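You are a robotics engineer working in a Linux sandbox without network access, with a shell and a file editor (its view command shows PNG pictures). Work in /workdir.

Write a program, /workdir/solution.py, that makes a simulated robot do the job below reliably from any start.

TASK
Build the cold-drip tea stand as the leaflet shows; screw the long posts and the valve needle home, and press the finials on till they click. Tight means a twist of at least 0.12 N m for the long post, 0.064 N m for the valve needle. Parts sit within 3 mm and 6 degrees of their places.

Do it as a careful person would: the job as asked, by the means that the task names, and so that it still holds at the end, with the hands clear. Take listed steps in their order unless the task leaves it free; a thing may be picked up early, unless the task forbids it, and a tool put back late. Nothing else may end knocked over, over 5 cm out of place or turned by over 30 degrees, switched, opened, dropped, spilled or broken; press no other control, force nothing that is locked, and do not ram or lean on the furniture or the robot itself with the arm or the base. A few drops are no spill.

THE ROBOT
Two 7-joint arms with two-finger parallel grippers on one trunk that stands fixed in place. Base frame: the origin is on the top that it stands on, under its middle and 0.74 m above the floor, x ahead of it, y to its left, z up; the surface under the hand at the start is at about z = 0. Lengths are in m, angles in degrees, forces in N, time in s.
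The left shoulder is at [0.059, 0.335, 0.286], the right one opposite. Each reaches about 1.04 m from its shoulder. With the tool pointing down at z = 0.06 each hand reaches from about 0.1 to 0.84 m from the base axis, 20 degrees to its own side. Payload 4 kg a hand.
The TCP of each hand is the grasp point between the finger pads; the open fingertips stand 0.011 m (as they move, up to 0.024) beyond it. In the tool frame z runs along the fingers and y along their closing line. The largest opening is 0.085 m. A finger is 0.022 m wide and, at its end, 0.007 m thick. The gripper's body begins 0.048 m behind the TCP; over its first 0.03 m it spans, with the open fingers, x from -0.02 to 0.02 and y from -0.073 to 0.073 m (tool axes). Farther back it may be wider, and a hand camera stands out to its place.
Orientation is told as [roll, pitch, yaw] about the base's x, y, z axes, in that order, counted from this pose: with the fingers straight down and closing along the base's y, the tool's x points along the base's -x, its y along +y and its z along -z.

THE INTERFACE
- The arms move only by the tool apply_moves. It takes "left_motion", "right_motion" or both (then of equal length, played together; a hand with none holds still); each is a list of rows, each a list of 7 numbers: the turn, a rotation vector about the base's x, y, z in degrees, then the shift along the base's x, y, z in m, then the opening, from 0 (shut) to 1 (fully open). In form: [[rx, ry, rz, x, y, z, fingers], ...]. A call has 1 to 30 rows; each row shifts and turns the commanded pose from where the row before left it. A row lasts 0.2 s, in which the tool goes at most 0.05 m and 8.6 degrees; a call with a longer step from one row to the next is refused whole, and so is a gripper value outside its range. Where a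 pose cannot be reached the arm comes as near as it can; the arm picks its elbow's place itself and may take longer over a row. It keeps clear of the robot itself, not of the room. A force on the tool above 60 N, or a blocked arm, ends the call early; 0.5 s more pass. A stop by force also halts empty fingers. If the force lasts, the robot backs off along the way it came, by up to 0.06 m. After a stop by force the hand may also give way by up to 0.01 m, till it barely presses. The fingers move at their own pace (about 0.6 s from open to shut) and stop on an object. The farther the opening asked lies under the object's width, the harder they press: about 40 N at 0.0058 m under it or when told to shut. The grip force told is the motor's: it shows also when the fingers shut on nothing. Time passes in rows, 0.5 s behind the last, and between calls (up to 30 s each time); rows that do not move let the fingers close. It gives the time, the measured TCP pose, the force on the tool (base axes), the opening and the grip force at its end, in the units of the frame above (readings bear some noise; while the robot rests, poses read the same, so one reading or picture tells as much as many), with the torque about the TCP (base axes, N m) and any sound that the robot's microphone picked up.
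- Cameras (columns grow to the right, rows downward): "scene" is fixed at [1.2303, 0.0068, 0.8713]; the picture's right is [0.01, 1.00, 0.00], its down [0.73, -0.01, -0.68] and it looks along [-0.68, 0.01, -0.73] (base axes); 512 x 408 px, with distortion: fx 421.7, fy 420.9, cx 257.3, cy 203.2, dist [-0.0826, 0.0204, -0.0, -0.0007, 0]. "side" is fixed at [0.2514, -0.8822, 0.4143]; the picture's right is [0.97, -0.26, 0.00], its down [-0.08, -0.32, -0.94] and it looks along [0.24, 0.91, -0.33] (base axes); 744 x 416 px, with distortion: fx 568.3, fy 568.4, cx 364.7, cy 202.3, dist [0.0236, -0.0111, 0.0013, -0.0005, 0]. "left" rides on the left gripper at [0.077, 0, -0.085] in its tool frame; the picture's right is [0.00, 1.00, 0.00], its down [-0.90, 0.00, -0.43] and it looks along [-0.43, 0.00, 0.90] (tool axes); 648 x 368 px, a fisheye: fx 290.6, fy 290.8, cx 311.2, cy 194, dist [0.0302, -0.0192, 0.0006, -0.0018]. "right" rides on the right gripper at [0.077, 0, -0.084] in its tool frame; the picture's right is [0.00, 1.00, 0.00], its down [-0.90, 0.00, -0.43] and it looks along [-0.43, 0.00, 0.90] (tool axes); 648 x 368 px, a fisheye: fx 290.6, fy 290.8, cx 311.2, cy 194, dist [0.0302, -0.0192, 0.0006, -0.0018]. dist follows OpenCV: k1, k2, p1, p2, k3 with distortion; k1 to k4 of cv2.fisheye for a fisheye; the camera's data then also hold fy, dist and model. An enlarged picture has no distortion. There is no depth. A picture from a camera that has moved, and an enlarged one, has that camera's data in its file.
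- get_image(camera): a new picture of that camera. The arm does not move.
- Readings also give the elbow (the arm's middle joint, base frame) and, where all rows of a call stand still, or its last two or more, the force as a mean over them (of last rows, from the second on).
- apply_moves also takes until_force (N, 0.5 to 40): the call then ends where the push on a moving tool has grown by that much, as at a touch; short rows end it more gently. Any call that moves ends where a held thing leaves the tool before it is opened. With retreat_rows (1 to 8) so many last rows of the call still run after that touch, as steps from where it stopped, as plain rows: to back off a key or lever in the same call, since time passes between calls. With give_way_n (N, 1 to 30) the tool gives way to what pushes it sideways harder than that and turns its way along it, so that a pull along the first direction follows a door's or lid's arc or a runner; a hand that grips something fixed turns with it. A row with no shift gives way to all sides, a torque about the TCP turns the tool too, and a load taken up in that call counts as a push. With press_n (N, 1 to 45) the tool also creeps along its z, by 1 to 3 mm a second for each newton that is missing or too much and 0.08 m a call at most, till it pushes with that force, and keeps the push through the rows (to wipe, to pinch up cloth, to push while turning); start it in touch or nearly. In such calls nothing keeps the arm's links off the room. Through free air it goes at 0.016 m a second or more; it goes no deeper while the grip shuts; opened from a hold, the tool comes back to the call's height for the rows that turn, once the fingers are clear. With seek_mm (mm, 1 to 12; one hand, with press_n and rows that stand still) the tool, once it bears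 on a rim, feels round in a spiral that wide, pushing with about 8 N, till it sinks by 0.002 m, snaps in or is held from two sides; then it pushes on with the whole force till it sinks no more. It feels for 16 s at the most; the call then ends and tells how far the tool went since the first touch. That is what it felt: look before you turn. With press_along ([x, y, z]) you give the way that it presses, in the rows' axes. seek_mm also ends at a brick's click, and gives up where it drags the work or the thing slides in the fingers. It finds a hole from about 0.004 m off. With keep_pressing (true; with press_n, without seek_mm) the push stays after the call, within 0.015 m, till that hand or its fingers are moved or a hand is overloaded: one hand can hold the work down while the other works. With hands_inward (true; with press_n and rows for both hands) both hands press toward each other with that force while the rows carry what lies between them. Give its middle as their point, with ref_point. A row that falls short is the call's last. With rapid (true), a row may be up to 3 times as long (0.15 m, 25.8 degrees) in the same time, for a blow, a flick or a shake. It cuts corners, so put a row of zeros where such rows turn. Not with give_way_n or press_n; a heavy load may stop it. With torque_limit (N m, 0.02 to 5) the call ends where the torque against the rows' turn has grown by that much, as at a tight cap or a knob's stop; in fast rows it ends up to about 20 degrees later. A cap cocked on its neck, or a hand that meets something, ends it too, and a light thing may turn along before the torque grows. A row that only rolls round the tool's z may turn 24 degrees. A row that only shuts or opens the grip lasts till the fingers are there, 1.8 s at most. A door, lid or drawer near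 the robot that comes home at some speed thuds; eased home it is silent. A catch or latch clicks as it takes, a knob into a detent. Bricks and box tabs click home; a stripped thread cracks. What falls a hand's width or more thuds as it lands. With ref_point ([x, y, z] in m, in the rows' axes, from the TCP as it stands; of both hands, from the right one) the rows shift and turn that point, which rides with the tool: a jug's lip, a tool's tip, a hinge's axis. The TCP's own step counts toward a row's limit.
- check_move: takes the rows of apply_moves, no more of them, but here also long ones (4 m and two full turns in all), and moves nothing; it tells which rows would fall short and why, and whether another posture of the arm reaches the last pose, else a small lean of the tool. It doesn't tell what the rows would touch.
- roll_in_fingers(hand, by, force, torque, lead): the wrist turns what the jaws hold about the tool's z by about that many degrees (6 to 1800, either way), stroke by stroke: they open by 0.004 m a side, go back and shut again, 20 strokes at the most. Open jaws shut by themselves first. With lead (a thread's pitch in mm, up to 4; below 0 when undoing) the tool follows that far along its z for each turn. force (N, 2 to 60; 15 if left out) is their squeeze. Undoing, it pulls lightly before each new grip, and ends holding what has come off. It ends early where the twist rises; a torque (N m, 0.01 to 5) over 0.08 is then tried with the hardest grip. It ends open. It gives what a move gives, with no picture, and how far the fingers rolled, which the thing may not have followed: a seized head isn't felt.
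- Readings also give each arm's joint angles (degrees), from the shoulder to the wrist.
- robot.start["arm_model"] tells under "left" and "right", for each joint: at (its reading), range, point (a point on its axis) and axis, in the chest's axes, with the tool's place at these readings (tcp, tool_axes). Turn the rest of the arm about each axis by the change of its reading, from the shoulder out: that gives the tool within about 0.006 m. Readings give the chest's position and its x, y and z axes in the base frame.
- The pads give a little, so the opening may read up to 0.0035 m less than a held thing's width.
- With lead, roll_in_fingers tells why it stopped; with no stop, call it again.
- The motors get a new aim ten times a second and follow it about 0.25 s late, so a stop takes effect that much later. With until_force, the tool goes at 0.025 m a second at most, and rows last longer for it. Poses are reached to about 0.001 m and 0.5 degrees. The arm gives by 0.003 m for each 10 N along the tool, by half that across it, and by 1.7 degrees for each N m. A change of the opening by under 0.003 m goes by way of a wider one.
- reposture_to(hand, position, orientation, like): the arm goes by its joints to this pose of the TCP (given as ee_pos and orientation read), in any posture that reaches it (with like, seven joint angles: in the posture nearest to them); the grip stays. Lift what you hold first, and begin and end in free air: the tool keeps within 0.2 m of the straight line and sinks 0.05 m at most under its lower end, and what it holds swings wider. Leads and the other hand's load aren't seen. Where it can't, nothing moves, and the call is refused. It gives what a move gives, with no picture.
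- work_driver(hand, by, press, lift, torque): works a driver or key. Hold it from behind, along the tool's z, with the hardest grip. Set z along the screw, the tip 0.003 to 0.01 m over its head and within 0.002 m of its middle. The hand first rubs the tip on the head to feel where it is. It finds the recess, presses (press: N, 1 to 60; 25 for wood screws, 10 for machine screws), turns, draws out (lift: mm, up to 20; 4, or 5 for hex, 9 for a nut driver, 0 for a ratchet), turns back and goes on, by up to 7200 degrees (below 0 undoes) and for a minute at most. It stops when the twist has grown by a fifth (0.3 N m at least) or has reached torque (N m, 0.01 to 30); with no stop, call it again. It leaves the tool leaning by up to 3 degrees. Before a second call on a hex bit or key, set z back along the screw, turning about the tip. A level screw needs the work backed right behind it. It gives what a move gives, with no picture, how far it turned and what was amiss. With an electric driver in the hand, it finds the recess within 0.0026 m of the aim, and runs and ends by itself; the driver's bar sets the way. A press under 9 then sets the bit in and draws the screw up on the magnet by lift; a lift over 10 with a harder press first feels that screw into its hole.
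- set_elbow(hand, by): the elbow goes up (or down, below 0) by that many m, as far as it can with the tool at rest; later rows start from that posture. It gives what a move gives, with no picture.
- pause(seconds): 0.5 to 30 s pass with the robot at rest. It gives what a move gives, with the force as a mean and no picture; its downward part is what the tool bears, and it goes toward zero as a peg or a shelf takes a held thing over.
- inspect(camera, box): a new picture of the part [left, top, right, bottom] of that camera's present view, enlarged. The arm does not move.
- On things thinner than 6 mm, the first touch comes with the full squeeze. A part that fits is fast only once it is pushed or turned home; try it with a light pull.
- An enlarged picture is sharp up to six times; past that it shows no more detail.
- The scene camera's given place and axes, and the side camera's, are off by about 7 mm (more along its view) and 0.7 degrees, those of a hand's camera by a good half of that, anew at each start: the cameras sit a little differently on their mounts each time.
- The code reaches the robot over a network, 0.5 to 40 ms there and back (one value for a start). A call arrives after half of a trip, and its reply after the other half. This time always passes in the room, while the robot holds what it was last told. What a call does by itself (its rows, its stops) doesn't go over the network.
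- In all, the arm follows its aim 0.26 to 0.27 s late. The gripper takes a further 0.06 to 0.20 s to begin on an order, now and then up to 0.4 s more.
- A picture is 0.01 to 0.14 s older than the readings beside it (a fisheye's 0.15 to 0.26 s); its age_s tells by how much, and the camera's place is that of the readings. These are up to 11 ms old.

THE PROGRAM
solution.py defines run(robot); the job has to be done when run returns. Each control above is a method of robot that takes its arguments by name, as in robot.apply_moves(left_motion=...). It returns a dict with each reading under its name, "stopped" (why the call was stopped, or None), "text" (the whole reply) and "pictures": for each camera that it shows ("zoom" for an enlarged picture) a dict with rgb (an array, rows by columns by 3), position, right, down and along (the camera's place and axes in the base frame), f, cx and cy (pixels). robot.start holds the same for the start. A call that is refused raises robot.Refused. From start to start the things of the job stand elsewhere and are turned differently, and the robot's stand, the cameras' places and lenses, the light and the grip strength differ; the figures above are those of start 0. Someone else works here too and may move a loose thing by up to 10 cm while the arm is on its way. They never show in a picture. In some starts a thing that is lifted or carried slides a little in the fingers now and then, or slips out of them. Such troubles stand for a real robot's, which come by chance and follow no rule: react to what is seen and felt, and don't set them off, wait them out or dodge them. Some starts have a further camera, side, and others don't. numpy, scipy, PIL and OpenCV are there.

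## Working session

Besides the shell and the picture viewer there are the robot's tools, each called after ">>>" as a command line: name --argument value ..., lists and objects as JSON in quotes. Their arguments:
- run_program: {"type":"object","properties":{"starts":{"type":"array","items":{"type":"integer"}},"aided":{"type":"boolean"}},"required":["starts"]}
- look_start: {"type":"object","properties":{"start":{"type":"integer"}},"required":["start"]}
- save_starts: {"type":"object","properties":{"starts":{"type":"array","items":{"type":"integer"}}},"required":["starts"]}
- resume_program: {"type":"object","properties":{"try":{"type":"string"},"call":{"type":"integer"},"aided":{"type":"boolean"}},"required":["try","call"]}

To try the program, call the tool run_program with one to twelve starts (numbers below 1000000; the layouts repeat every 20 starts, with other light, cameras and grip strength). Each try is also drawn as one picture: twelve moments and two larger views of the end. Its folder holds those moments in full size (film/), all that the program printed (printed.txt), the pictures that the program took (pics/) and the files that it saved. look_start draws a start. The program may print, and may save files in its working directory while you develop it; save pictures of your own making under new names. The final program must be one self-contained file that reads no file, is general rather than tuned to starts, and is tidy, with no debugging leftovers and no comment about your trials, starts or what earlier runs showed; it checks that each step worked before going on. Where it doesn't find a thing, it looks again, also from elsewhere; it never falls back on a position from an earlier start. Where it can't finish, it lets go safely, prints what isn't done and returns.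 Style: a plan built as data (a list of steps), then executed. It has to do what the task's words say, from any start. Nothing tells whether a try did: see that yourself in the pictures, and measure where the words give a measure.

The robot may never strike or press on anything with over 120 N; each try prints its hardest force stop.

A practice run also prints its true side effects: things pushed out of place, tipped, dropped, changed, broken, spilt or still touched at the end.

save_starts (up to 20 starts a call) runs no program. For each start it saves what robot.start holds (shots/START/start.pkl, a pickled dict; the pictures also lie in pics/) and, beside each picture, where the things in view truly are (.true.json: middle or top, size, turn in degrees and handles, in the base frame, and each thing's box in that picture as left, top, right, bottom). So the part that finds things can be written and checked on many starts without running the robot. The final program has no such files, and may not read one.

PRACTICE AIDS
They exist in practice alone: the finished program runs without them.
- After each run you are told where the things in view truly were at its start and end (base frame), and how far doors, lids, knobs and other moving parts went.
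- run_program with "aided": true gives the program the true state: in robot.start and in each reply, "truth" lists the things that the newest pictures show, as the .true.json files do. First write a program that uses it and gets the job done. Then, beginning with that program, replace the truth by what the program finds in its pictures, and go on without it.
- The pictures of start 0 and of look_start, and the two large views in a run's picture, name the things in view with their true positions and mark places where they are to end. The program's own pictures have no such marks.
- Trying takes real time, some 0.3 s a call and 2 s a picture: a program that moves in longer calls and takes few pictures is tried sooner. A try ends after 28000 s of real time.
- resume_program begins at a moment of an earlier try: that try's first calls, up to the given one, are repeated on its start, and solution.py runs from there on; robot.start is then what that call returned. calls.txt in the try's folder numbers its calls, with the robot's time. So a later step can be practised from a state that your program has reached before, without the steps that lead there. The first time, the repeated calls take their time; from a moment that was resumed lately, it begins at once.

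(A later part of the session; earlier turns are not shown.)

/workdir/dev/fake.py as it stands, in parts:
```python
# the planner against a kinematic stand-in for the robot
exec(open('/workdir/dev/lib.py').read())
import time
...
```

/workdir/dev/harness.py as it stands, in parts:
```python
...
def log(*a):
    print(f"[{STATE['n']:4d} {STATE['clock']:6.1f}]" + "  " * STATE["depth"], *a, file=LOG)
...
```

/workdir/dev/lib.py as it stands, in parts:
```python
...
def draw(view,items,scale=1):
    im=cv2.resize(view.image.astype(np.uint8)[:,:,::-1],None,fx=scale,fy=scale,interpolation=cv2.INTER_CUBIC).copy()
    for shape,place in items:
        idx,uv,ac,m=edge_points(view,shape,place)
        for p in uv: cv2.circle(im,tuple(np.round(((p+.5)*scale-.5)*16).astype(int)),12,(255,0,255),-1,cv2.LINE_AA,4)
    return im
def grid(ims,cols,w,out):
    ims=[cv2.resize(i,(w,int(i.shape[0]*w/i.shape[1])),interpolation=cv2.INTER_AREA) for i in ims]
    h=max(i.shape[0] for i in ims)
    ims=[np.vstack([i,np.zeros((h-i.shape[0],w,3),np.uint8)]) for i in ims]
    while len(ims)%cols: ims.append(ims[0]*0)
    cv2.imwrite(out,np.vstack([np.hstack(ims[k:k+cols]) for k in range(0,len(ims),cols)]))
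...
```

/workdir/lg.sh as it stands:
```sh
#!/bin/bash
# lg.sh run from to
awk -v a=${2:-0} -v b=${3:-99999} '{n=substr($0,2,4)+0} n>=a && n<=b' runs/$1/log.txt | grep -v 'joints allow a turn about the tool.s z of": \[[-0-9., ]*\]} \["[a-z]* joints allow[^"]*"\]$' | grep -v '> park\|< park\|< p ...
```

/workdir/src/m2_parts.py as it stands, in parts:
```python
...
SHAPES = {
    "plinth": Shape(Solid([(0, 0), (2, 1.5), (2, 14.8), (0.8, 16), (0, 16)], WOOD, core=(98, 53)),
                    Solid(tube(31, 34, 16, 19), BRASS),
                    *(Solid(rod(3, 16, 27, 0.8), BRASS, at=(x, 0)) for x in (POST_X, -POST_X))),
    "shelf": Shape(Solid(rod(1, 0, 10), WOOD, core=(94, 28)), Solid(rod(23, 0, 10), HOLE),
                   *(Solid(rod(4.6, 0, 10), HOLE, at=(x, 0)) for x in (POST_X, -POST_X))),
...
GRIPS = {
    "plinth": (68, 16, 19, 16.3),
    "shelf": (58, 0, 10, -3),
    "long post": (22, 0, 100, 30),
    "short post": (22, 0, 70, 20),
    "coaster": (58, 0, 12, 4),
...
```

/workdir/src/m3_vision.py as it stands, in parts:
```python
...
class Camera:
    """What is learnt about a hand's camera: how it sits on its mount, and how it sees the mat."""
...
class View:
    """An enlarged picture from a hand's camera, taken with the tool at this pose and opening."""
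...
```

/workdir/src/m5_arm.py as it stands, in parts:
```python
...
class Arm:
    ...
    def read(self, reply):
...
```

```bash
cd /workdir && ./lg.sh 013_start0 237 363 | grep -v 'apply [LR] n[0-9]* d\[[^]]*\] ->.*g0' | grep -v "fit measure_s\|< measure_seat" | sed 's/Grasp.*//' | awk 'length>0' | cut -c1-170 | grep -v '\[ 2[4-9][0-9].*look' | head -150
```

```text
[ 239 607.3] look left [674. 54. 21.] r43 dist193 f1429
[ 239 607.3] fit confirm q0.99 d [ 0.1 -0.2 -0. ] rot [ 0. 0. -0.]
[ 239 607.3] < confirm left spreader(674.1,53.9,10.0 h-0.0)s0.81 = True
[ 239 607.3] truth red spreader [-0.3 1.3 0.5] yaw -132.0 tilt 0 z [0.01, 0.033]
[ 240 610.8] apply L n14 d[ -1. -1.2 -65.7] {'until_force': 4.0} -> [673.5 52.5 44.5] [ -0.1 0.2 -165.1] w32.0 g0 F[ 0. -0.6 -0.8] Tz-0.03 
[ 241 611.9] apply L n2 d[0. 0. 0.] -> [673.1 52.2 44.6] [ 0.1 0.1 -165.1] w0.0 g31 F[ 0.1 0.3 -0.4] Tz-0.02 
[ 243 615.4] SAY spreader: the fingers did not close on it
[ 243 615.4] > fetch spreader@0,154
[ 243 615.4] > take_stock list9
[ 265 637.4] < take_stock = None cpu6.4
[ 265 637.4] shelf(370.0,-179.9,20.0 h44.6)s0.50 tilt0
[ 265 637.4] spreader(745.7,68.6,10.0 h-0.0)s0.57 tilt0
[ 265 637.4] needle(772.3,225.9,10.1 z=(-0.030,-0.025,0.999) h-0.0)s0.66 tilt2
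[ 265 637.4] lid(724.9,386.3,0.0 h-0.0)s0.63 tilt0
[ 265 637.4] short post(171.9,-100.2,10.0 h0.0)s0.47 tilt0
[ 265 637.4] short post(416.3,130.6,10.0 h-0.0)s0.45 tilt0
[ 265 637.4] tank(657.9,209.7,10.0 h0.2)s0.43 tilt0
[ 265 637.4] finial(248.1,-183.9,21.0 z=(0.859,0.513,0.013) h28.5)s0.40 tilt89
[ 265 637.4] finial(127.1,-149.1,11.0 z=(0.489,-0.872,-0.002) h115.3)s0.39 tilt90
[ 265 637.4] < choose_grasp [spreader(745.7,68.6,10.0 h-0.0)s0.57] list7 list24 0.022 = [left,spreader(745.7,68.6,10.0 h-0.0)s0.57,
[ 265 637.4] > pick left spreader(745.7,68.6,10.0 h-0.0)s0.57 
[ 270 650.6] fit confirm q1.00 d [-0.6 0. -0. ] rot [0. 0. 0.]
[ 270 650.6] < confirm left spreader(745.7,68.6,10.0 h-0.0)s0.57 = True
[ 270 650.6] truth red spreader [-0.1 1.4 0.5] yaw -133.0 tilt 0 z [0.01, 0.033]
[ 271 654.2] apply L n15 d[ -0.1 -0.5 -66. ] {'until_force': 4.0} -> [742.9 67.8 47.6] [ 0. 9.9 164.9] w31.4 g0 F[ 0.5 -0.1 0.2] Tz-0.01 
[ 272 655.6] apply L n2 d[0. 0. 0.] -> [742.9 67.8 47.6] [ 0. 9.9 164.9] w14.1 g40 F[-0.2 0.3 -0.4] Tz0.06 
[ 273 658.0] apply L n9 d[ 0. 0. 65.] -> [744.1 68.1 112.9] [ 0. 9.9 164.9] w14.1 g40 F[ 0.1 -0.3 0. ] Tz0.01 
[ 273 658.0] > insert left spreader@0,154
[ 275 662.2] apply L n16 d[-301.7 -5.3 111.4] -> [442.1 62.4 224.3] [ 0.2 9.8 164.5] w14.1 g40 F[ 0.4 0.4 -1.2] Tz0.00 
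[ 276 662.2] fit measure_load q0.46 d [ 0.4 -0.4 -0.5] rot [-0.1 -0.3 -0. ]
[ 276 662.2] held (-2.7,0.3,38.2 z=(0.166,-0.000,-0.986) h179.9)
[ 276 662.2] truth red spreader [-0.7 -0. 0.3] yaw -133.0 tilt 1 z [0.186, 0.21]
[ 277 664.8] apply L n9 d[ 39.3 -11.7 0.5] {'until_force': 4.0} -> [481. 51.5 224.8] [ 0.2 9.8 164.5] w14.1 g40 F[-0.5 0.8 0.1] Tz0.00 
[ 278 666.0] apply L n3 d[ -0.1 -1.2 -11.7] {'until_force': 4.0} -> [481. 49.2 212.8] [ -0.2 9.2 164.4] w14.1 g40 F[-0.4 -0.2 -0.6] Tz0.04 
[ 279 668.2] apply L n8 d[ 0. 0. -15.] {'until_force': 4.0} -> [481. 49.2 203. ] [ -0.2 9.3 164.4] w14.1 g39 F[ 0. -0.1 0.6] Tz0.02 STOP  8 (left hand)
[ 279 668.2] < insert = (484.3,49.1,164.0 h164.5)
[ 284 672.8] fit check_fit q0.33 d [ 0.1 -0.1 0. ] rot [ 0.1 -0.2 0. ]
[ 284 672.8] < check_fit left spreader@0,154 spreader(484.3,49.1,164.0 h164.5)s0.89 = False
[ 284 672.8] truth red spreader [ 0.6 -1.7 1.5] yaw -133.0 tilt 0 z [0.165, 0.188]
[ 284 672.8] SAY spreader: it does not sit right
[ 284 672.8] > fetch spreader@0,154
[ 284 672.8] < choose_grasp [spreader(484.3,49.1,164.0 h164.5)s0.89] list7 list24 0.022 = [left,spreader(484.3,49.1,164.0 h164.5)s0.89,
[ 284 672.8] > pick left spreader(484.3,49.1,164.0 h164.5)s0.89 
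[ 287 674.9] fit confirm q1.00 d [-0.5 0.1 0. ] rot [0. 0. 0.]
[ 287 674.9] < confirm left spreader(484.3,49.1,164.0 h164.5)s0.89 = True
[ 287 674.9] truth leaf strainer [ 0.1 2.9 -26.5] yaw 92.0 tilt 0 z [0.126, 0.171]
[ 287 674.9] truth red spreader [0.1 1.9 1.5] yaw -133.0 tilt 0 z [0.165, 0.188]
[ 288 678.6] apply L n15 d[ -1. -3.1 -65. ] {'until_force': 4.0} -> [484.1 46.4 199.5] [ 0.2 0.5 164.9] w32.6 g0 F[ 0. 0.3 -0.2] Tz-0.03 
[ 289 679.9] apply L n2 d[0. 0. 0.] -> [483.8 46.5 199.5] [ 0.2 0.4 164.9] w13.9 g39 F[-0.1 0.1 0.5] Tz-0.01 
[ 290 682.3] apply L n9 d[ 0. 0. 65.] -> [484.1 47. 264.6] [ 0.2 0.4 164.9] w13.9 g40 F[-0.8 0.5 0.2] Tz-0.01 
[ 290 682.3] > insert left spreader@0,154
[ 292 683.5] apply L n3 d[-39.5 14.2 -43.1] -> [444.4 59.7 221.6] [ 0.2 0.6 164.9] w13.9 g40 F[ 0.8 -0.7 0.4] Tz-0.04 
[ 293 683.5] fit measure_load q0.45 d [-0.4 -0.2 0.3] rot [ 0. 0.4 -0. ]
[ 293 683.5] held (-0.7,0.2,35.2 z=(0.013,0.003,-1.000) h-179.6)
[ 293 683.5] truth red spreader [-0. 0.5 1.1] yaw -133.0 tilt 1 z [0.187, 0.212]
[ 294 686.2] apply L n9 d[ 39.6 -12.6 -0.3] {'until_force': 4.0} -> [484.5 47.8 221.6] [ 0.1 1. 164.9] w13.9 g39 F[0.4 0.8 0. ] Tz0.05 
[ 295 687.4] apply L n3 d[ -0. 0.8 -11.4] {'until_force': 4.0} -> [484. 48.5 210.4] [ 0.1 1.1 164.9] w13.9 g40 F[-0.5 -0.7 -0.4] Tz0.00 
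[ 296 689.7] apply L n8 d[ 0. 0. -15.] {'until_force': 4.0} -> [484.4 48.4 199. ] [ 0.3 0.6 164.9] w13.9 g40 F[-0.7 -0.4 0.9] Tz0.01 STOP  8 (left hand)
[ 296 689.7] < insert = (484.2,48.4,164.0 h164.5)
[ 301 694.2] look left [484. 48. 175.] r110 dist175 f429
[ 301 694.2] fit check_fit q0.53 d [ 0.1 -0.4 0.1] rot [0.2 0.3 0. ]
[ 301 694.2] < check_fit left spreader@0,154 spreader(484.2,48.4,164.0 h164.5)s0.90 = True
[ 301 694.2] truth red spreader [ 0.3 -1.4 1.5] yaw -133.0 tilt 0 z [0.165, 0.188]
[ 301 694.2] < carry_out = True cpu10.1
[ 301 694.2] > carry_out short post@75,126
[ 301 694.2] > fetch short post@75,126
[ 301 694.2] < choose_grasp [short post(171.9,-100.2,10.0 h0.0)s0.47,short post(416.3,130.6,10.0 h-0.0)s0.45] list7 list24 0.025 = [left,short post(171.9,-100.2,10.0 h0.0
[ 301 694.2] > pick left short post(171.9,-100.2,10.0 h0.0)s0.47 
[ 304 699.1] look left [ 172. -100. 54.] r65 dist183 f875
[ 304 699.1] fit confirm q0.95 d [ 0. -0.1 -0. ] rot [ 0. 0. -0.1]
[ 304 699.1] < confirm left short post(171.9,-100.2,10.0 h0.0)s0.47 = True
[ 304 699.1] truth short post [0.1 1.4 0.5] yaw 109.0 tilt 0 z [0.01, 0.097]
[ 305 702.4] apply L n13 d[ 0.6 -2.9 -64.2] {'until_force': 4.0} -> [ 172. -103.2 69.8] [ 0.1 0.2 165.2] w40.8 g0 F[0.5 0.6 0.6] Tz0.02 
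[ 306 703.8] apply L n2 d[0. 0. 0.] -> [ 172. -103.1 69.6] [ 0.1 0.2 165.2] w21.5 g40 F[-0.4 0.3 0.5] Tz0.01 
[ 307 706.1] apply L n9 d[ 0. 0. 65.] -> [ 173. -102.3 134.6] [ 0.1 0.2 165.3] w21.5 g41 F[ 0.6 -1.1 -0.4] Tz0.01 
[ 307 706.1] > insert left short post@75,126
[ 309 711.0] apply L n20 d[325. 217.1 87.4] -> [497.7 114.6 221.9] [ 0. 0.4 164.6] w21.5 g40 F[ 0.1 0.8 -1.1] Tz-0.02 
[ 310 711.0] look left [537. 103. 192.] r110 dist122 f324
[ 310 711.0] fit measure_load q0.72 d [-0.7 -0.8 0.5] rot [-0. 0.2 0. ]
[ 310 711.0] held (0.3,0.9,59.2 z=(0.007,0.000,-1.000) h-179.8)
[ 310 711.0] truth short post [-0.2 1.4 -0.2] yaw 108.0 tilt 0 z [0.163, 0.25]
[ 311 714.2] apply L n8 d[38.4 -9.9 -0.5] {'until_force': 4.0} -> [535.4 104.3 221.3] [ 0. 0.4 164.6] w21.5 g40 F[-0.1 -0.3 -0.6] Tz-0.02 
[ 312 716.2] apply L n3 d[ 0.9 -0.5 -11.2] {'until_force': 4.0} -> [537.3 104. 209.9] [ 0.1 0.4 164.6] w21.5 g40 F[ 0.5 -0.1 -0.2] Tz0.00 
[ 313 718.1] apply L n10 d[ 0. 0. -19.] {'until_force': 4.0} -> [536.6 104.5 203.4] [ 0. 0.4 164.6] w21.5 g40 F[-0.7 0.4 0.5] Tz0.02 STOP  7 (left hand)
[ 314 719.6] apply L n5 d[0. 0. 0.] {'press_n': 8} -> [536.5 104.5 196.9] [ -0.2 0.3 164.6] w21.5 g40 F[ 0.5 1.7 -0.6] Tz-0.02 
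[ 314 719.6] < insert = (536.7,102.8,136.0 h164.4)
[ 319 723.9] look left [537. 103. 179.] r110 dist169 f414
[ 319 723.9] fit check_fit q0.97 d [-0.1 0.5 -0.2] rot [0.6 0.4 0. ]
[ 319 723.9] < check_fit left short post@75,126 short post(536.7,102.8,136.0 h164.4)s0.77 = True
[ 319 723.9] truth short post [0.1 1.5 0.5] yaw 108.0 tilt 0 z [0.136, 0.223]
[ 319 723.9] < carry_out = True cpu2.4
[ 319 723.9] > carry_out short post@-75,126
[ 319 723.9] > fetch short post@-75,126
[ 319 723.9] < choose_grasp [short post(416.3,130.6,10.0 h-0.0)s0.45] list7 list24 0.025 = [left,short post(416.3,130.6,10.0 h-0.0)s0.45,
[ 319 723.9] > pick left short post(416.3,130.6,10.0 h-0.0)s0.45 
[ 322 726.7] look left [416. 131. 54.] r65 dist184 f882
[ 322 726.7] fit confirm q0.96 d [ 0.2 0. -0. ] rot [0. 0. 0.]
[ 322 726.7] < confirm left short post(416.3,130.6,10.0 h-0.0)s0.45 = True
[ 322 726.7] truth short post [-0.5 2.3 0.5] yaw 158.0 tilt 0 z [0.01, 0.097]
[ 323 730.2] apply L n14 d[ 2.2 -1.5 -65.5] {'until_force': 4.0} -> [418.9 127.7 69.3] [ 0. 0.1 179.9] w40.2 g0 F[-0.1 -0.3 0.4] Tz-0.01 
[ 324 731.6] apply L n2 d[0. 0. 0.] -> [418.8 127.8 69.1] [ 0. 0.1 179.8] w21.9 g40 F[ 0.1 -0.4 -0.5] Tz0.04 
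[ 325 733.9] apply L n9 d[ 0. 0. 65.] -> [418.8 128.3 134.9] [ 0. 0.1 179.8] w21.9 g40 F[-0.6 0.2 -0.2] Tz-0.02 
[ 325 733.9] > insert left short post@-75,126
[ 327 736.2] apply L n8 d[ -30.1 -130.1 86.9] -> [388.2 -2.1 221.7] [ 0. 0.2 179.4] w21.9 g40 F[1.5 0.1 0.1] Tz-0.01 
[ 328 736.2] look left [430. -2. 192.] r110 dist121 f324
[ 328 736.2] fit measure_load q0.51 d [-0.2 -0.3 0.1] rot [0.3 0.2 0. ]
[ 328 736.2] held (0.4,0.3,59.0 z=(0.004,0.006,-1.000) h179.8)
[ 328 736.2] truth short post [0.1 0.7 0.8] yaw 158.0 tilt 0 z [0.163, 0.25]
[ 329 739.0] apply L n9 d[40.7 -0.9 -0.1] {'until_force': 4.0} -> [430. -1.9 220.8] [ 0.5 0.1 179.4] w21.9 g39 F[ 0. 0.7 -1.2] Tz-0.02 
[ 330 740.1] apply L n3 d[ 0. -0.3 -10.8] {'until_force': 4.0} -> [429.2 -2.8 209.5] [ 0.4 0.6 179.4] w21.9 g40 F[-0.2 0.1 -0.1] Tz0.01 
[ 331 741.8] apply L n10 d[ 0. 0. -19.] {'until_force': 4.0} -> [429.2 -2.3 204.6] [ 0.4 0.6 179.4] w21.9 g40 F[ 0.5 0. -0.2] Tz-0.01 STOP  6 (left hand)
[ 332 743.4] apply L n5 d[0. 0. 0.] {'press_n': 8} -> [429.6 -1.6 203.2] [ 0.1 0.6 179.5] w21.9 g40 F[-1.2 2.9 7.4] Tz0.02 
[ 333 746.9] apply L n5 d[0. 0. 0.] {'press_n': 10, 'seek_mm': 4} -> [428.5 0.5 194.9] [ 1.1 1.6 179.4] w21.9 g40 F[1.7 0.1 1.7] Tz0.01 STOP  5 (left hand): it sank and b
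[ 333 746.9] extra {"left joints allow a turn about the tool's z of": [270.0, -180.0], 'the left tool went since the first touch': [-0.0012, 0.002, -0.0081]} ["left joint
[ 333 746.9] < insert = (430.7,-2.9,136.0 h179.6)
[ 338 751.2] look left [431. -3. 179.] r110 dist167 f411
[ 338 751.2] fit check_fit q0.39 d [-0.1 -0.1 -0. ] rot [ 0.3 0.4 -0. ]
[ 338 751.2] < check_fit left short post@-75,126 short post(430.7,-2.9,136.0 h179.6)s0.73 = True
[ 338 751.2] truth short post [-3.4 6.7 0.5] yaw 158.0 tilt 0 z [0.136, 0.223]
[ 338 751.2] < carry_out = True cpu1.7
[ 338 751.2] > carry_out shelf@0,196
[ 338 751.2] > fetch shelf@0,196
[ 338 751.2] < choose_grasp [shelf(370.0,-179.9,20.0 h44.6)s0.50] list7 [[0.000,(484.7,47.0,206.0 h46.8)],[0.000,(484.7,47.0,206.0 h-133.2)]] 0.032 = [left,shelf(370.0,-1
[ 338 751.2] > pick left shelf(370.0,-179.9,20.0 h44.6)s0.50 
[ 341 754.5] look left [ 370. -180. 25.] r119 dist180 f426
[ 341 754.5] fit confirm q0.99 d [-0.5 0.1 -0.2] rot [ 0. 0. -0.]
[ 341 754.5] < confirm left shelf(370.0,-179.9,20.0 h44.6)s0.50 = True
[ 341 754.5] truth stand shelf [-0.5 0.8 0.2] yaw 45.0 tilt 0 z [0.02, 0.03]
[ 342 757.9] apply L n14 d[ 2.2 -1.1 -64. ] {'until_force': 4.0} -> [ 372.4 -180.6 37.9] [ 0. 0. -135.7] w76.0 g0 F[ 0.2 0.6 -0.2] Tz0.03 
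[ 343 759.8] apply L n2 d[0. 0. 0.] -> [ 372.4 -180.5 37.8] [ 0.1 0. -135.7] w58.1 g40 F[-0.1 -0.1 0. ] Tz-0.01 
[ 344 762.2] apply L n9 d[ 0. 0. 65.] -> [ 372.6 -181.2 103.6] [ 0.1 0. -135.7] w58.1 g40 F[-0.3 0.5 0.2] Tz0.03 
[ 344 762.2] > insert left shelf@0,196
[ 346 766.2] apply L n16 d[ 86.3 199.4 153.9] -> [459. 18. 257.3] [ -0.2 0. -133.7] w58.1 g39 F[ 0.2 -0.2 0.2] Tz0.00 
[ 347 766.2] look left [485. 47. 227.] r110 dist123 f324
[ 347 766.2] fit measure_load q0.96 d [ 1.3 -0.7 0.5] rot [-0.6 0.7 -0.1]
[ 347 766.2] held (-0.5,1.4,17.5 z=(0.016,0.004,-1.000) h179.9)
[ 347 766.2] truth stand shelf [-1.7 0.3 0.2] yaw 47.0 tilt 0 z [0.239, 0.25]
[ 348 769.0] apply L n9 d[22.5 35.2 -0.5] {'until_force': 4.0} -> [481. 53.8 256.8] [ 0.5 0.6 -133.2] w58.1 g40 F[-0.4 -0.8 0.1] Tz0.01 
[ 349 770.1] apply L n3 d[ -0.7 0. -11.3] {'until_force': 4.0} -> [480.8 53.5 245. ] [ 0.1 1. -133.2] w58.1 g40 F[-0.8 -0.6 0. ] Tz0.00 
[ 350 771.8] apply L n13 d[ 0. 0. -26.] {'until_force': 4.0} -> [480.3 53.5 239.1] [ 0.3 1.5 -133.2] w58.1 g40 F[0.6 0.7 0.1] Tz-0.01 STOP  6 (left hand)
[ 351 773.4] apply L n5 d[0. 0. 0.] {'press_n': 8} -> [480.6 53.2 235.1] [ 0.1 1.7 -133.1] w58.1 g39 F[-0.9 -0.1 4.3] Tz0.00 
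[ 352 790.1] apply L n5 d[0. 0. 0.] {'press_n': 10, 'seek_mm': 4} -> [481.2 52.4 232.8] [ 0.1 1.4 -133. ] w58.1 g40 F[-1. -0.2 6.8] Tz-0.01 
[ 352 790.1] extra {"left joints allow a turn about the tool's z of": [300.0, -140.0], 'the left tool went since the first touch': [0.0007, -0.0009, -0.0021]} ["left join
[ 353 791.9] apply L n6 d[-0.9 1.4 22.7] -> [479.7 54.6 250.2] [ 0. 0.7 -133.3] w58.1 g39 F[-0.2 0.6 -1.2] Tz0.00 
[ 353 791.9] < insert TROUBLE it does not go in
[ 353 791.9] SAY shelf: it does not go in
[ 353 791.9] > insert left shelf@0,196
[ 355 793.3] apply L n4 d[-27.5 -29.2 0. ] -> [451.8 26.2 250.6] [ -0.1 0.6 -133.8] w58.1 g39 F[ 0.3 -0.6 -0.7] Tz-0.04 
[ 356 793.3] look left [481. 53. 227.] r110 dist116 f323
[ 356 793.3] fit measure_load q0.92 d [ 0.6 -0.1 -0.1] rot [ 3.1 -3.3 -0.3]
```

```bash
cd /workdir && cat > dev/cmd.py <<'EOF'
import re,sys,numpy as np
np.set_printoptions(precision=1,suppress=True)
cmd={}
for l in open(f'/workdir/runs/{sys.argv[1]}/log.txt'):
    m=re.match(r'\[ *(\d+) +[\d.]+\] *(\w+) ([LR]) n(\d+) d\[([^\]]*)\] (\{.*\})? -> \[([^\]]*)\].*F\[([^\]]*)\]',l)
    if not m: continue
    n,kind,h,rows,d,opt,p,F=m.groups(); d=np.array(d.split(),float); p=np.array(p.split(),float); opt=opt or ''
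    if h not in cmd or kind!='apply' or 'press' in opt: 
        print(n,h,kind,opt,'RESET',(p-cmd.get(h,p))); cmd[h]=p; continue
    cmd[h]=cmd[h]+d
    e=p-cmd[h]
    if 'STOP' in l: cmd[h][2]=p[2]
    if int(n)>int(sys.argv[2]) and int(n)<int(sys.argv[3]): print(n,h,'n'+rows,d,'slow' if opt else '','STOP' if 'STOP' in l else '','err',e)
EOF
python3 dev/cmd.py 013_start0 112 300
```

```text
2 L apply  RESET [0. 0. 0.]
3 R apply  RESET [0. 0. 0.]
39 L repos  RESET [ 1.2  0.4 -0.3]
83 R roll_ {'by': 1800, 'torque': 0.2, 'lead': 1.0} RESET [-1.9 -1.9 -2.9]
85 R roll_ {'by': 1800, 'torque': 0.2, 'lead': 1.0} RESET [-0.2 -0.9 -0.9]
105 L roll_ {'by': 1800, 'torque': 0.2, 'lead': 1.0} RESET [-1.6  0.9 -2. ]
107 L roll_ {'by': 1800, 'torque': 0.2, 'lead': 1.0} RESET [ 0.3 -1.5 -1.7]
114 L n14 [394.1  56.9 -76.8]   err [ 0.3  1.4 -0.3]
116 L n14 [ -2.8  -0.8 -64.7] slow  err [-0.8  0.5  0.6]
117 L n2 [0. 0. 0.]   err [-1.1  0.4  1.4]
118 L n9 [ 0.  0. 65.]   err [-0.5  0.6  0.6]
120 L n21 [-498.  -143.1  -23.4]   err [-0.6  1.4  0.7]
122 L n16 [ 38.4  11.6 -32. ] slow  err [0.1 0.9 0.9]
123 L n9 [  0.   0. -16.] slow STOP err [-0.   0.7  7.5]
124 L n2 [0. 0. 0.]   err [-0.   0.7  0. ]
125 L n8 [ 0.  0. 65.]   err [-0.2  0.5  0.9]
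127 L n8 [ 0.4 -1.5 -4.2]   err [-0.   1.   0.2]
130 L n3 [-39.1  10.5  32.2]   err [-0.2  0.9  0. ]
133 L n10 [ 15.7 -43.1   0. ]   err [ 0.1  0.6 -0.6]
136 L n10 [45.9  0.   0. ]   err [ 0.3  1.  -0.2]
139 L n30 [-16.7  23.3 -23. ]   err [-2.4  1.9 -1.7]
140 L n13 [-6.7  9.3 -9.2]   err [-1.5  1.9 -1.4]
142 L n14 [  0.2   0.3 -63.7] slow  err [-2.   1.6 -1.2]
143 L n2 [0. 0. 0.]   err [-1.9  1.7 -1.1]
144 L n9 [ 0.  0. 65.]   err [-1.4  2.3 -0.6]
146 L n17 [139.6  90.4 -28.6]   err [-2.9  1.9 -1.2]
148 L n1 [-1.9  1.9  0.3] slow  err [-2.9  1.9 -0.8]
149 L n3 [  1.4  -0.1 -12.6] slow  err [-2.8  1.3 -1. ]
150 L n6 [  0.   0. -12.] slow STOP err [-2.9  1.7  2.7]
151 L n2 [0. 0. 0.]   err [-2.9  1.7  0. ]
152 L n8 [ 0.  0. 60.]   err [-2.4  2.   0.3]
154 L n2 [40.  -0.6  0. ]   err [-3.4  1.6 -0.6]
157 L n29 [-49.  402.4 281.8]   err [-3.1  2.6  0.9]
159 R n14 [  38.8  363.5 -234.6]   err [-1.2  0.6 -0.3]
162 R n10 [ 14.2 -43.6   0. ]   err [-1.2  1.1 -0. ]
165 R n10 [45.9 -1.6  0. ]   err [-0.6  0.3 -0.8]
168 R n3 [-23.4  33.  -26.4]   err [-1.6  0.7 -0.1]
170 R n15 [  1.2  -1.  -65. ] slow  err [-1.9  1.1 -0. ]
171 R n2 [0. 0. 0.]   err [-1.1  1.2  0.5]
172 R n9 [ 0.  0. 65.]   err [-0.9  0.7  0.1]
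174 R n14 [-69.3 137.3 -18.3]   err [-2.4  0.4  0.4]
176 R n4 [ 5.5 19.2  0.2] slow  err [-1.4  1.1 -0.3]
177 R n3 [ -0.1  -0.5 -12.8] slow  err [-0.9  0.5  0.2]
178 R n5 [ 0.  0. -9.] slow STOP err [-1.1  0.8  3.4]
179 R n2 [0. 0. 0.]   err [-1.1  0.5 -0.3]
180 R n8 [ 0.  0. 60.]   err [-1.1 -0.4  0. ]
182 R n2 [-10.7 -38.5   0. ]   err [-1.5  0.5 -0.4]
185 R n17 [ -40.8 -256.9  -51.8]   err [-0.5  0.5  0.6]
187 R n15 [  0.2   1.4 -65.5] slow  err [-0.8 -0.3 -0.1]
188 R n2 [0. 0. 0.]   err [-0.8 -0.2  0. ]
189 R n9 [ 0.  0. 65.]   err [-1.3  0.7  0.1]
191 R n16 [ 20.6 266.3  74.4]   err [-2.  -0.4  0.2]
193 R n8 [29.3 26.6  3. ] slow  err [-1.1  0.1 -0.7]
194 R n2 [ 0.6  0.3 -7.8] slow  err [-1.3 -0.2 -0.7]
195 R n15 [  0.   0. -29.] slow STOP err [-0.8  0.1  4.1]
196 R n2 [0. 0. 0.]   err [-0.9  0.1  0.1]
197 R n8 [ 0.  0. 60.]   err [-1.   0.4  0.8]
199 R n2 [-28.5 -28.    0. ]   err [-0.6  0.6  0.7]
202 R n14 [  17.3 -477.5  185.1]   err [-0.4 -1.3  0.3]
204 L n13 [  85.3 -246.4 -269. ]   err [-3.9  1.2  0.6]
206 L n15 [ -0.4   0.2 -65.6] slow  err [-2.9  2.1  0.8]
207 L n2 [0. 0. 0.]   err [-3.   2.3  0.7]
208 L n9 [ 0.  0. 65.]   err [-3.7  2.1  1.4]
210 L n9 [-110.7 -163.7   83.1]   err [-3.2  1.9  2. ]
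212 L n9 [39.8  7.9  0.5] slow  err [-3.3  2.9  1.3]
213 L n4 [ -0.6  -1.7 -17.8] slow  err [-2.8  2.5  1.8]
214 L n17 [  0.   0. -33.] slow STOP err [-2.9  2.4  5.3]
215 L n2 [0. 0. 0.]   err [-3.   2.3 -0.1]
216 L n8 [ 0.  0. 66.]   err [-2.3  3.2 -0.1]
218 L n2 [-38.9  -9.1   0. ]   err [-2.9  2.4 -0.2]
221 L n16 [350.5 265.7 -99.4]   err [-2.1  1.8  0.3]
223 L n15 [ -1.2   0.7 -65.4] slow  err [-2.9  2.5  0.5]
224 L n2 [0. 0. 0.]   err [-2.9  2.3  0.6]
225 L n9 [ 0.  0. 65.]   err [-3.5  1.6  1. ]
227 L n19 [-350.7 -267.8  110.8]   err [-2.6  2.   1. ]
229 L n9 [39.2 10.8  0.5] slow  err [-2.1  2.6  1.7]
230 L n3 [  0.   -0.9 -10.3] slow  err [-2.1  2.6  0.5]
231 L n23 [  0.   0. -45.] slow STOP err [-2.3  2.4  6.1]
232 L n2 [0. 0. 0.]   err [-2.3  2.4 -0.1]
233 L n9 [ 0.  0. 70.]   err [-2.1  2.5  0.6]
235 L n2 [-38.8  -9.8   0. ]   err [-2.2  2.2  0.6]
238 L n11 [ 228.8   13.  -148. ]   err [-2.2  3.4  0.7]
240 L n14 [ -1.   -1.2 -65.7] slow  err [-2.4  2.1 -0.3]
241 L n2 [0. 0. 0.]   err [-2.8  1.8 -0.2]
242 L n2 [0. 0. 0.]   err [-2.8  2.6  0.3]
243 L n8 [ 0.  0. 65.]   err [-2.6  2.1  0.6]
244 L n2 [0. 0. 0.]   err [-2.6  2.2  0.5]
246 L n19 [-513.7  126.2  249.5]   err [-1.4  2.8  0.2]
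249 L n8 [260.   0.   0.]   err [-1.3  2.3  0.7]
252 L n6 [170.6  21.  -22.3]   err [-2.3  3.8  0.9]
254 R n2 [0. 0. 0.]   err [-0.1 -0.6  0.4]
256 L n9 [-118.9  253.4   54. ]   err [-3.4  2.4  1.2]
258 R n18 [-311.7  274.3  -31.6]   err [-0.8 -1.3 -0.9]
261 R n8 [260.   0.   0.]   err [ 0.3 -1.8  0.2]
264 R n6 [170.6 -21.  -22.3]   err [-0.2 -0.5 -1.1]
267 R n9 [-118.9 -253.3   54. ]   err [-1.1 -0.4 -0.3]
269 L n17 [ 271.1 -385.1 -279.4]   err [-1.6  2.   1.6]
271 L n15 [ -0.1  -0.5 -66. ] slow  err [-2.   2.4  2. ]
272 L n2 [0. 0. 0.]   err [-2.   2.4  2. ]
273 L n9 [ 0.  0. 65.]   err [-0.8  2.7  2.3]
275 L n16 [-301.7   -5.3  111.4]   err [-1.1  2.3  2.3]
277 L n9 [ 39.3 -11.7   0.5] slow  err [-1.5  3.1  2.3]
278 L n3 [ -0.1  -1.2 -11.7] slow  err [-1.4  2.   2. ]
279 L n8 [  0.   0. -15.] slow STOP err [-1.4  2.   7.2]
280 L n2 [0. 0. 0.]   err [-1.4  2.   0. ]
281 L n8 [ 0.  0. 60.]   err [-1.5  2.6  0.2]
283 L n2 [-38.5  10.8   0. ]   err [-1.6  3.2  0.3]
286 L n3 [ 42.4 -11.    1.5]   err [-1.   3.1  0. ]
288 L n15 [ -1.   -3.1 -65. ] slow  err [-1.2  2.5  0. ]
289 L n2 [0. 0. 0.]   err [-1.5  2.6  0. ]
290 L n9 [ 0.  0. 65.]   err [-1.2  3.1  0.1]
292 L n3 [-39.5  14.2 -43.1]   err [-1.4  1.6  0.2]
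294 L n9 [ 39.6 -12.6  -0.3] slow  err [-0.9  2.3  0.5]
295 L n3 [ -0.    0.8 -11.4] slow  err [-1.4  2.2  0.7]
296 L n8 [  0.   0. -15.] slow STOP err [-1.   2.1  4.3]
297 L n2 [0. 0. 0.]   err [-1.   2.1 -0.1]
298 L n8 [ 0.  0. 60.]   err [-2.2  2.6  0.5]
314 L apply {'press_n': 8} RESET [-1.3  3.  -6.5]
332 L apply {'press_n': 8} RESET [ 0.5  0.6 -1.4]
333 L apply {'press_n': 10, 'seek_mm': 4} RESET [-1.1  2.1 -8.3]
351 L apply {'press_n': 8} RESET [ 0.3 -0.3 -4. ]
352 L apply {'press_n': 10, 'seek_mm': 4} RESET [ 0.6 -0.8 -2.3]
360 L apply {'press_n': 8} RESET [-0.4  0.6 -4.5]
361 L apply {'press_n': 10, 'seek_mm': 4} RESET [ 1.  -0.5 -4.5]
369 L apply {'press_n': 8} RESET [ 0.1  0.7 -2.8]
370 L apply {'press_n': 10, 'seek_mm': 4} RESET [ 0.4 -1.3  0. ]
378 L apply {'press_n': 8} RESET [-2.1  1.1 -5. ]
379 L apply {'press_n': 10, 'seek_mm': 4} RESET [-0.1  0.3  0. ]
387 L apply {'press_n': 8} RESET [-0.5 -0.6 -5.8]
388 L apply {'press_n': 10, 'seek_mm': 4} RESET [-0.3  0.5 -0.5]
```

```bash
cd /workdir && cat >> dev/lib.py <<'EOF'
def run_views(run):
    out={}; f=open(f'/workdir/runs/{run}/views.pkl','rb')
    while True:
        try: d=pickle.load(f)
        except EOFError: break
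        out[d['n']]=d
    return out
def load_view(run,d):
    g=glob.glob(f"/workdir/runs/{run}/pics/*{d['n']-1:03d}_zoom.png") or glob.glob(f"/workdir/runs/{run}/pics/*{d['n']:03d}_zoom.png")
    rgb=cv2.imread(g[0])[:,:,::-1]; G=d['given']
    v=View(dict(rgb=rgb,f=d['f'],cx=d['c'][0],cy=d['c'][1],right=G[:3,0],down=G[:3,1],along=G[:3,2],position=G[:3,3]),Camera(d['mount'],d['mat']),d['tool'],d['width']); v.d=d; v.n=d['n']
    return v
EOF
ls runs/013_start0/pics | grep png | tr '\n' ' ' | cut -c1-600; cat > dev/sv.py <<'EOF'
# sv.py run n1 n2 ... : views with what the program believed
exec(open('/workdir/dev/lib.py').read())
run=sys.argv[1]; V=run_views(run); ims=[]
for n in sys.argv[2:]:
    v=load_view(run,V[int(n)]); d=v.d
    items=[(SHAPES[k],p) for k,p in d['things'] if k in GRIPS and not os.environ.get('RAW')]
    if d['load'] and not os.environ.get('RAW'): items.append((SHAPES[d['load']],d['tool']@d['held']))
    im=draw(v,items); cv2.putText(im,n,(5,20),0,.7,(0,255,255),2); ims.append(im)
c=int(os.environ.get('C',3)); grid(ims,c,min(648,1800//c),'/workdir/pics/sv.png')
EOF
RAW=1 python3 dev/sv.py 013_start0 128 276 284 328 338 347
```

```text
000_left.png 000_right.png 000_scene.png 000_side.png 009_zoom.png 012_zoom.png 015_zoom.png 021_zoom.png 025_zoom.png 028_zoom.png 035_zoom.png 038_zoom.png 042_zoom.png 049_zoom.png 053_zoom.png 056_zoom.png 063_zoom.png 066_zoom.png 069_zoom.png 076_zoom.png 079_zoom.png 082_zoom.png 086_zoom.png 094_zoom.png 107_zoom.png 113_zoom.png 119_zoom.png 133_zoom.png 136_zoom.png 143_zoom.png 150_zoom.png 153_zoom.png 156_zoom.png 159_zoom.png 164_zoom.png 170_zoom.png 179_zoom.png 184_zoom.png 187_zoom.png 190_zoom.png 193_zoom.png 200_zoom.png 208_zoom.png 211_zoom.png 218_zoom.png 226_zoom.png Traceback (most recent call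 last):
  File "/workdir/dev/sv.py", line 5, in <module>
    v=load_view(run,V[int(n)]); d=v.d
  File "<string>", line 55, in load_view
IndexError: list index out of range
```

```bash
cd /workdir && python3 - <<'EOF'
s=open('dev/lib.py').read()
s=s.replace("""        out[d['n']]=d
    return out""","""        out[d['n']]=d
    g=sorted(glob.glob(f'/workdir/runs/{run}/pics/*_zoom.png'),key=lambda f:int(os.path.basename(f).split('_')[0]))
    if len(g)!=len(out): print('pics',len(g),'views',len(out))
    for d,f in zip(list(out.values())[::-1],g[::-1]): d['file']=f
    return out""")
s=s.replace("""    g=glob.glob(f"/workdir/runs/{run}/pics/*{d['n']-1:03d}_zoom.png") or glob.glob(f"/workdir/runs/{run}/pics/*{d['n']:03d}_zoom.png")
    rgb=cv2.imread(g[0])""","""    rgb=cv2.imread(d['file'])""")
open('dev/lib.py','w').write(s)
EOF
RAW=1 python3 dev/sv.py 013_start0 128 276 284 328 338 347
```

```text
(no output)
```

View /workdir/pics/sv.png

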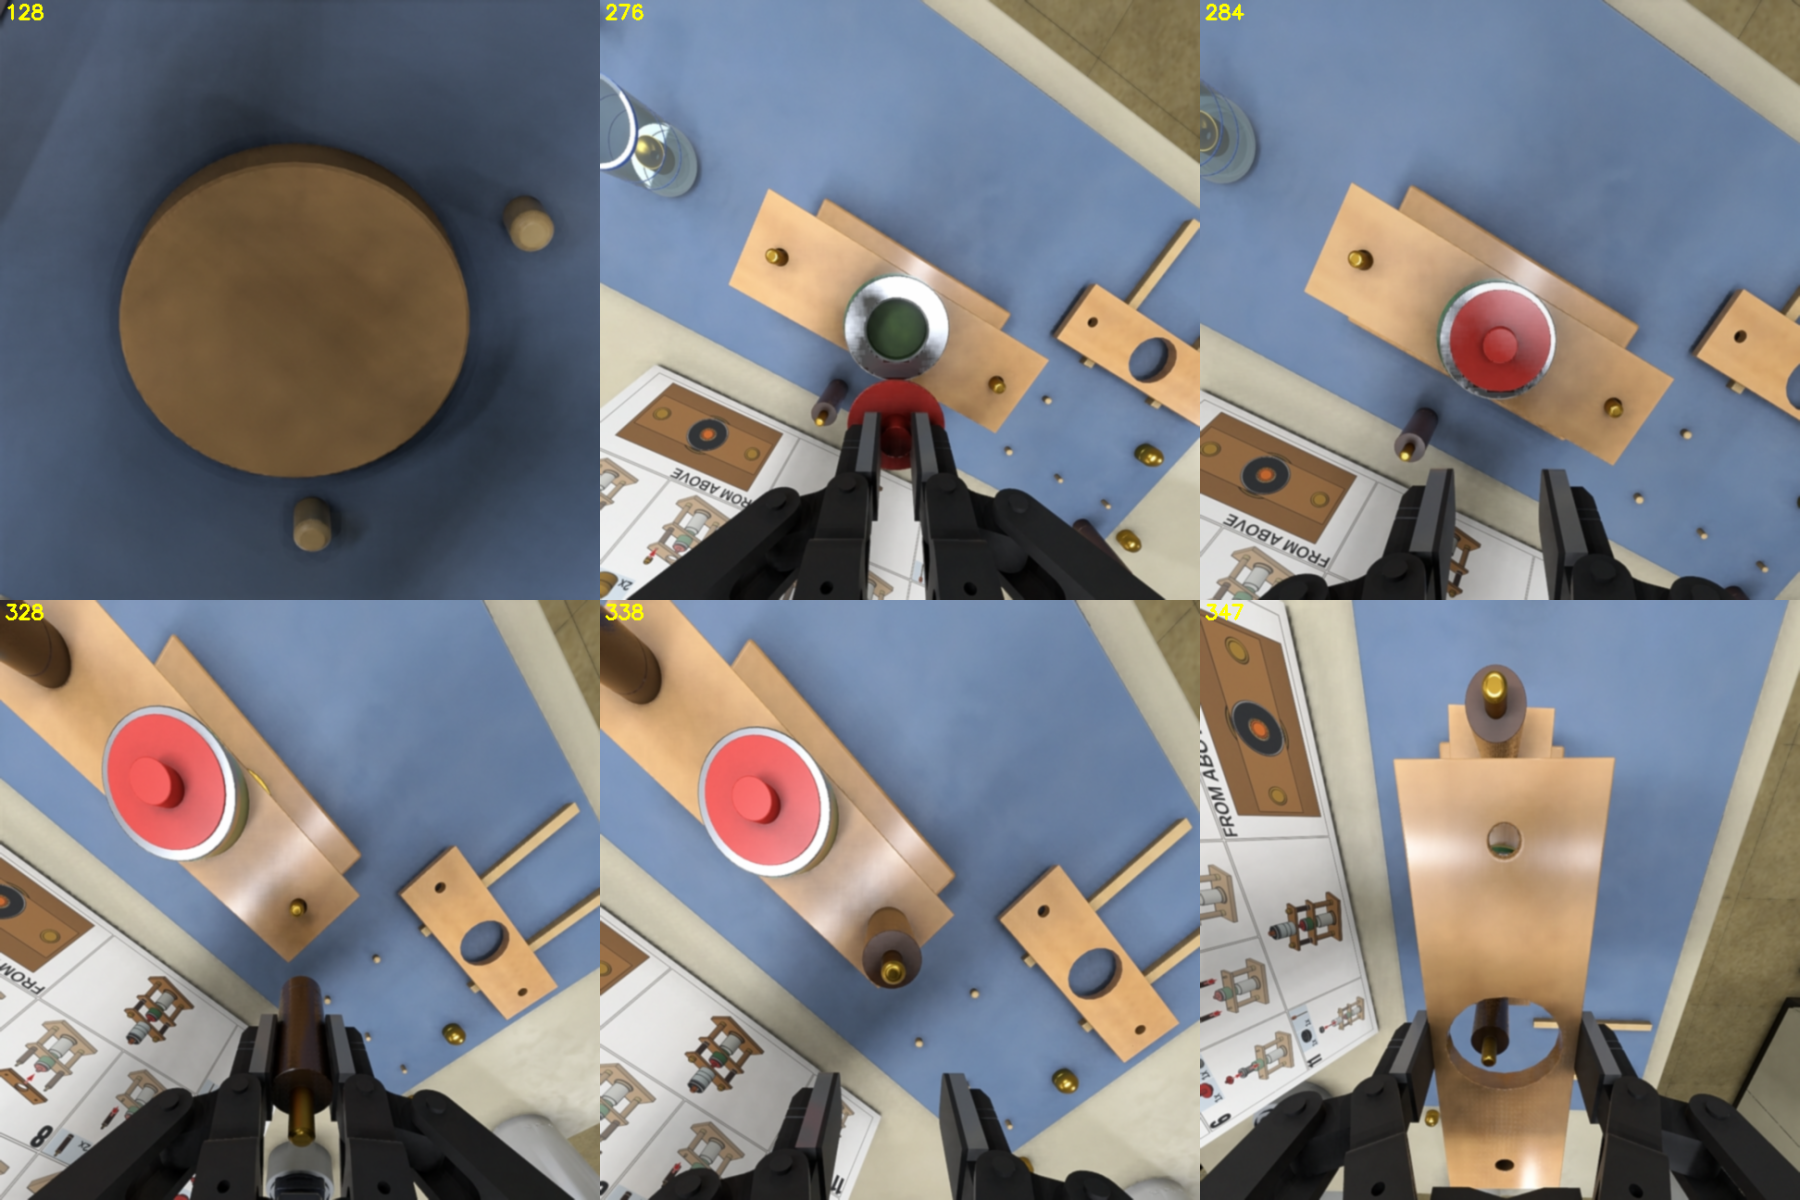

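```bash
cd /workdir && C=2 python3 dev/sv.py 013_start0 284 328 338 347; ./lg.sh 013_start0 276 348 | grep "fit measure_s\|< measure_seat" | sed 's/\[\[.*\]\]//'
```

```text
[ 276 662.2] fit measure_stand q0.54 d [-0.3 0.3 0. ] rot [ 0. -0. 0.1]
[ 276 662.2] fit measure_seat q0.75 d [ 0.2 -0.7 -0. ] rot [ 0. -0. 0.]
[ 276 662.2] < measure_seat view276 spreader@0,154  = (484.3,49.1,164.0 h44.7)
[ 284 672.8] fit measure_stand q0.54 d [ 0.2 -0.1 0. ] rot [ 0. -0. -0.2]
[ 284 672.8] fit measure_seat q0.52 d [ 0.1 -0.1 -0. ] rot [0. 0. 0.]
[ 284 672.8] < measure_seat view284 spreader@0,154  = (483.5,50.5,164.0 h44.4)
[ 293 683.5] fit measure_stand q0.50 d [-0.3 0.4 0. ] rot [-0. -0. 0.1]
[ 293 683.5] fit measure_seat q0.57 d [ 0.1 -0.7 -0. ] rot [ 0. 0. -0.]
[ 293 683.5] < measure_seat view293 spreader@0,154  = (484.2,48.4,164.0 h44.5)
[ 301 694.2] fit measure_stand q0.61 d [-0.4 0.4 -0.1] rot [-0. 0. -0.1]
[ 301 694.2] fit measure_seat q0.52 d [0. 0.2 0. ] rot [-0. 0. -0.]
[ 301 694.2] < measure_seat view301 spreader@0,154  = (483.7,50.6,164.0 h44.4)
[ 310 711.0] fit measure_stand q0.50 d [ 0.2 0.1 -0. ] rot [ 0. -0. -0.2]
[ 310 711.0] fit measure_seat q0.87 d [-0. -0. -0.] rot [ 0. -0. 0.]
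[ 310 711.0] < measure_seat view310 short post@75,126  = (536.7,102.8,136.0 h44.2)
[ 319 723.9] fit measure_stand q0.49 d [0.6 0.3 0.1] rot [ 0. -0. 0.4]
[ 319 723.9] fit measure_seat q0.94 d [-0. -0.1 0. ] rot [0. 0. 0.]
[ 319 723.9] < measure_seat view319 short post@75,126  = (536.9,103.4,136.0 h44.6)
[ 328 736.2] fit measure_stand q0.45 d [ 0.5 -0.5 -0.1] rot [ 0. 0. -0.1]
[ 328 736.2] fit measure_seat q0.93 d [ 0.3 0.3 -0. ] rot [-0. 0. -0.]
[ 328 736.2] < measure_seat view328 short post@-75,126  = (430.7,-2.9,136.0 h44.4)
[ 338 751.2] fit measure_stand q0.56 d [-0.2 -0.3 -0.1] rot [0. 0. 2.4]
[ 338 751.2] fit measure_seat q0.22 d [-0.1 0.1 -0. ] rot [-0. 0. 0.]
[ 338 751.2] < measure_seat view338 short post@-75,126  = (433.4,-7.7,136.0 h46.8)
[ 347 766.2] fit measure_stand q0.45 d [ 0.4 0.6 -0. ] rot [ 0. -0. 0.1]
[ 347 766.2] fit measure_seat q0.55 d [ 0.1 0.1 -0. ] rot [ 0. -0. 0.]
[ 347 766.2] < measure_seat view347 shelf@0,196  = (481.2,52.6,206.0 h46.9)
```

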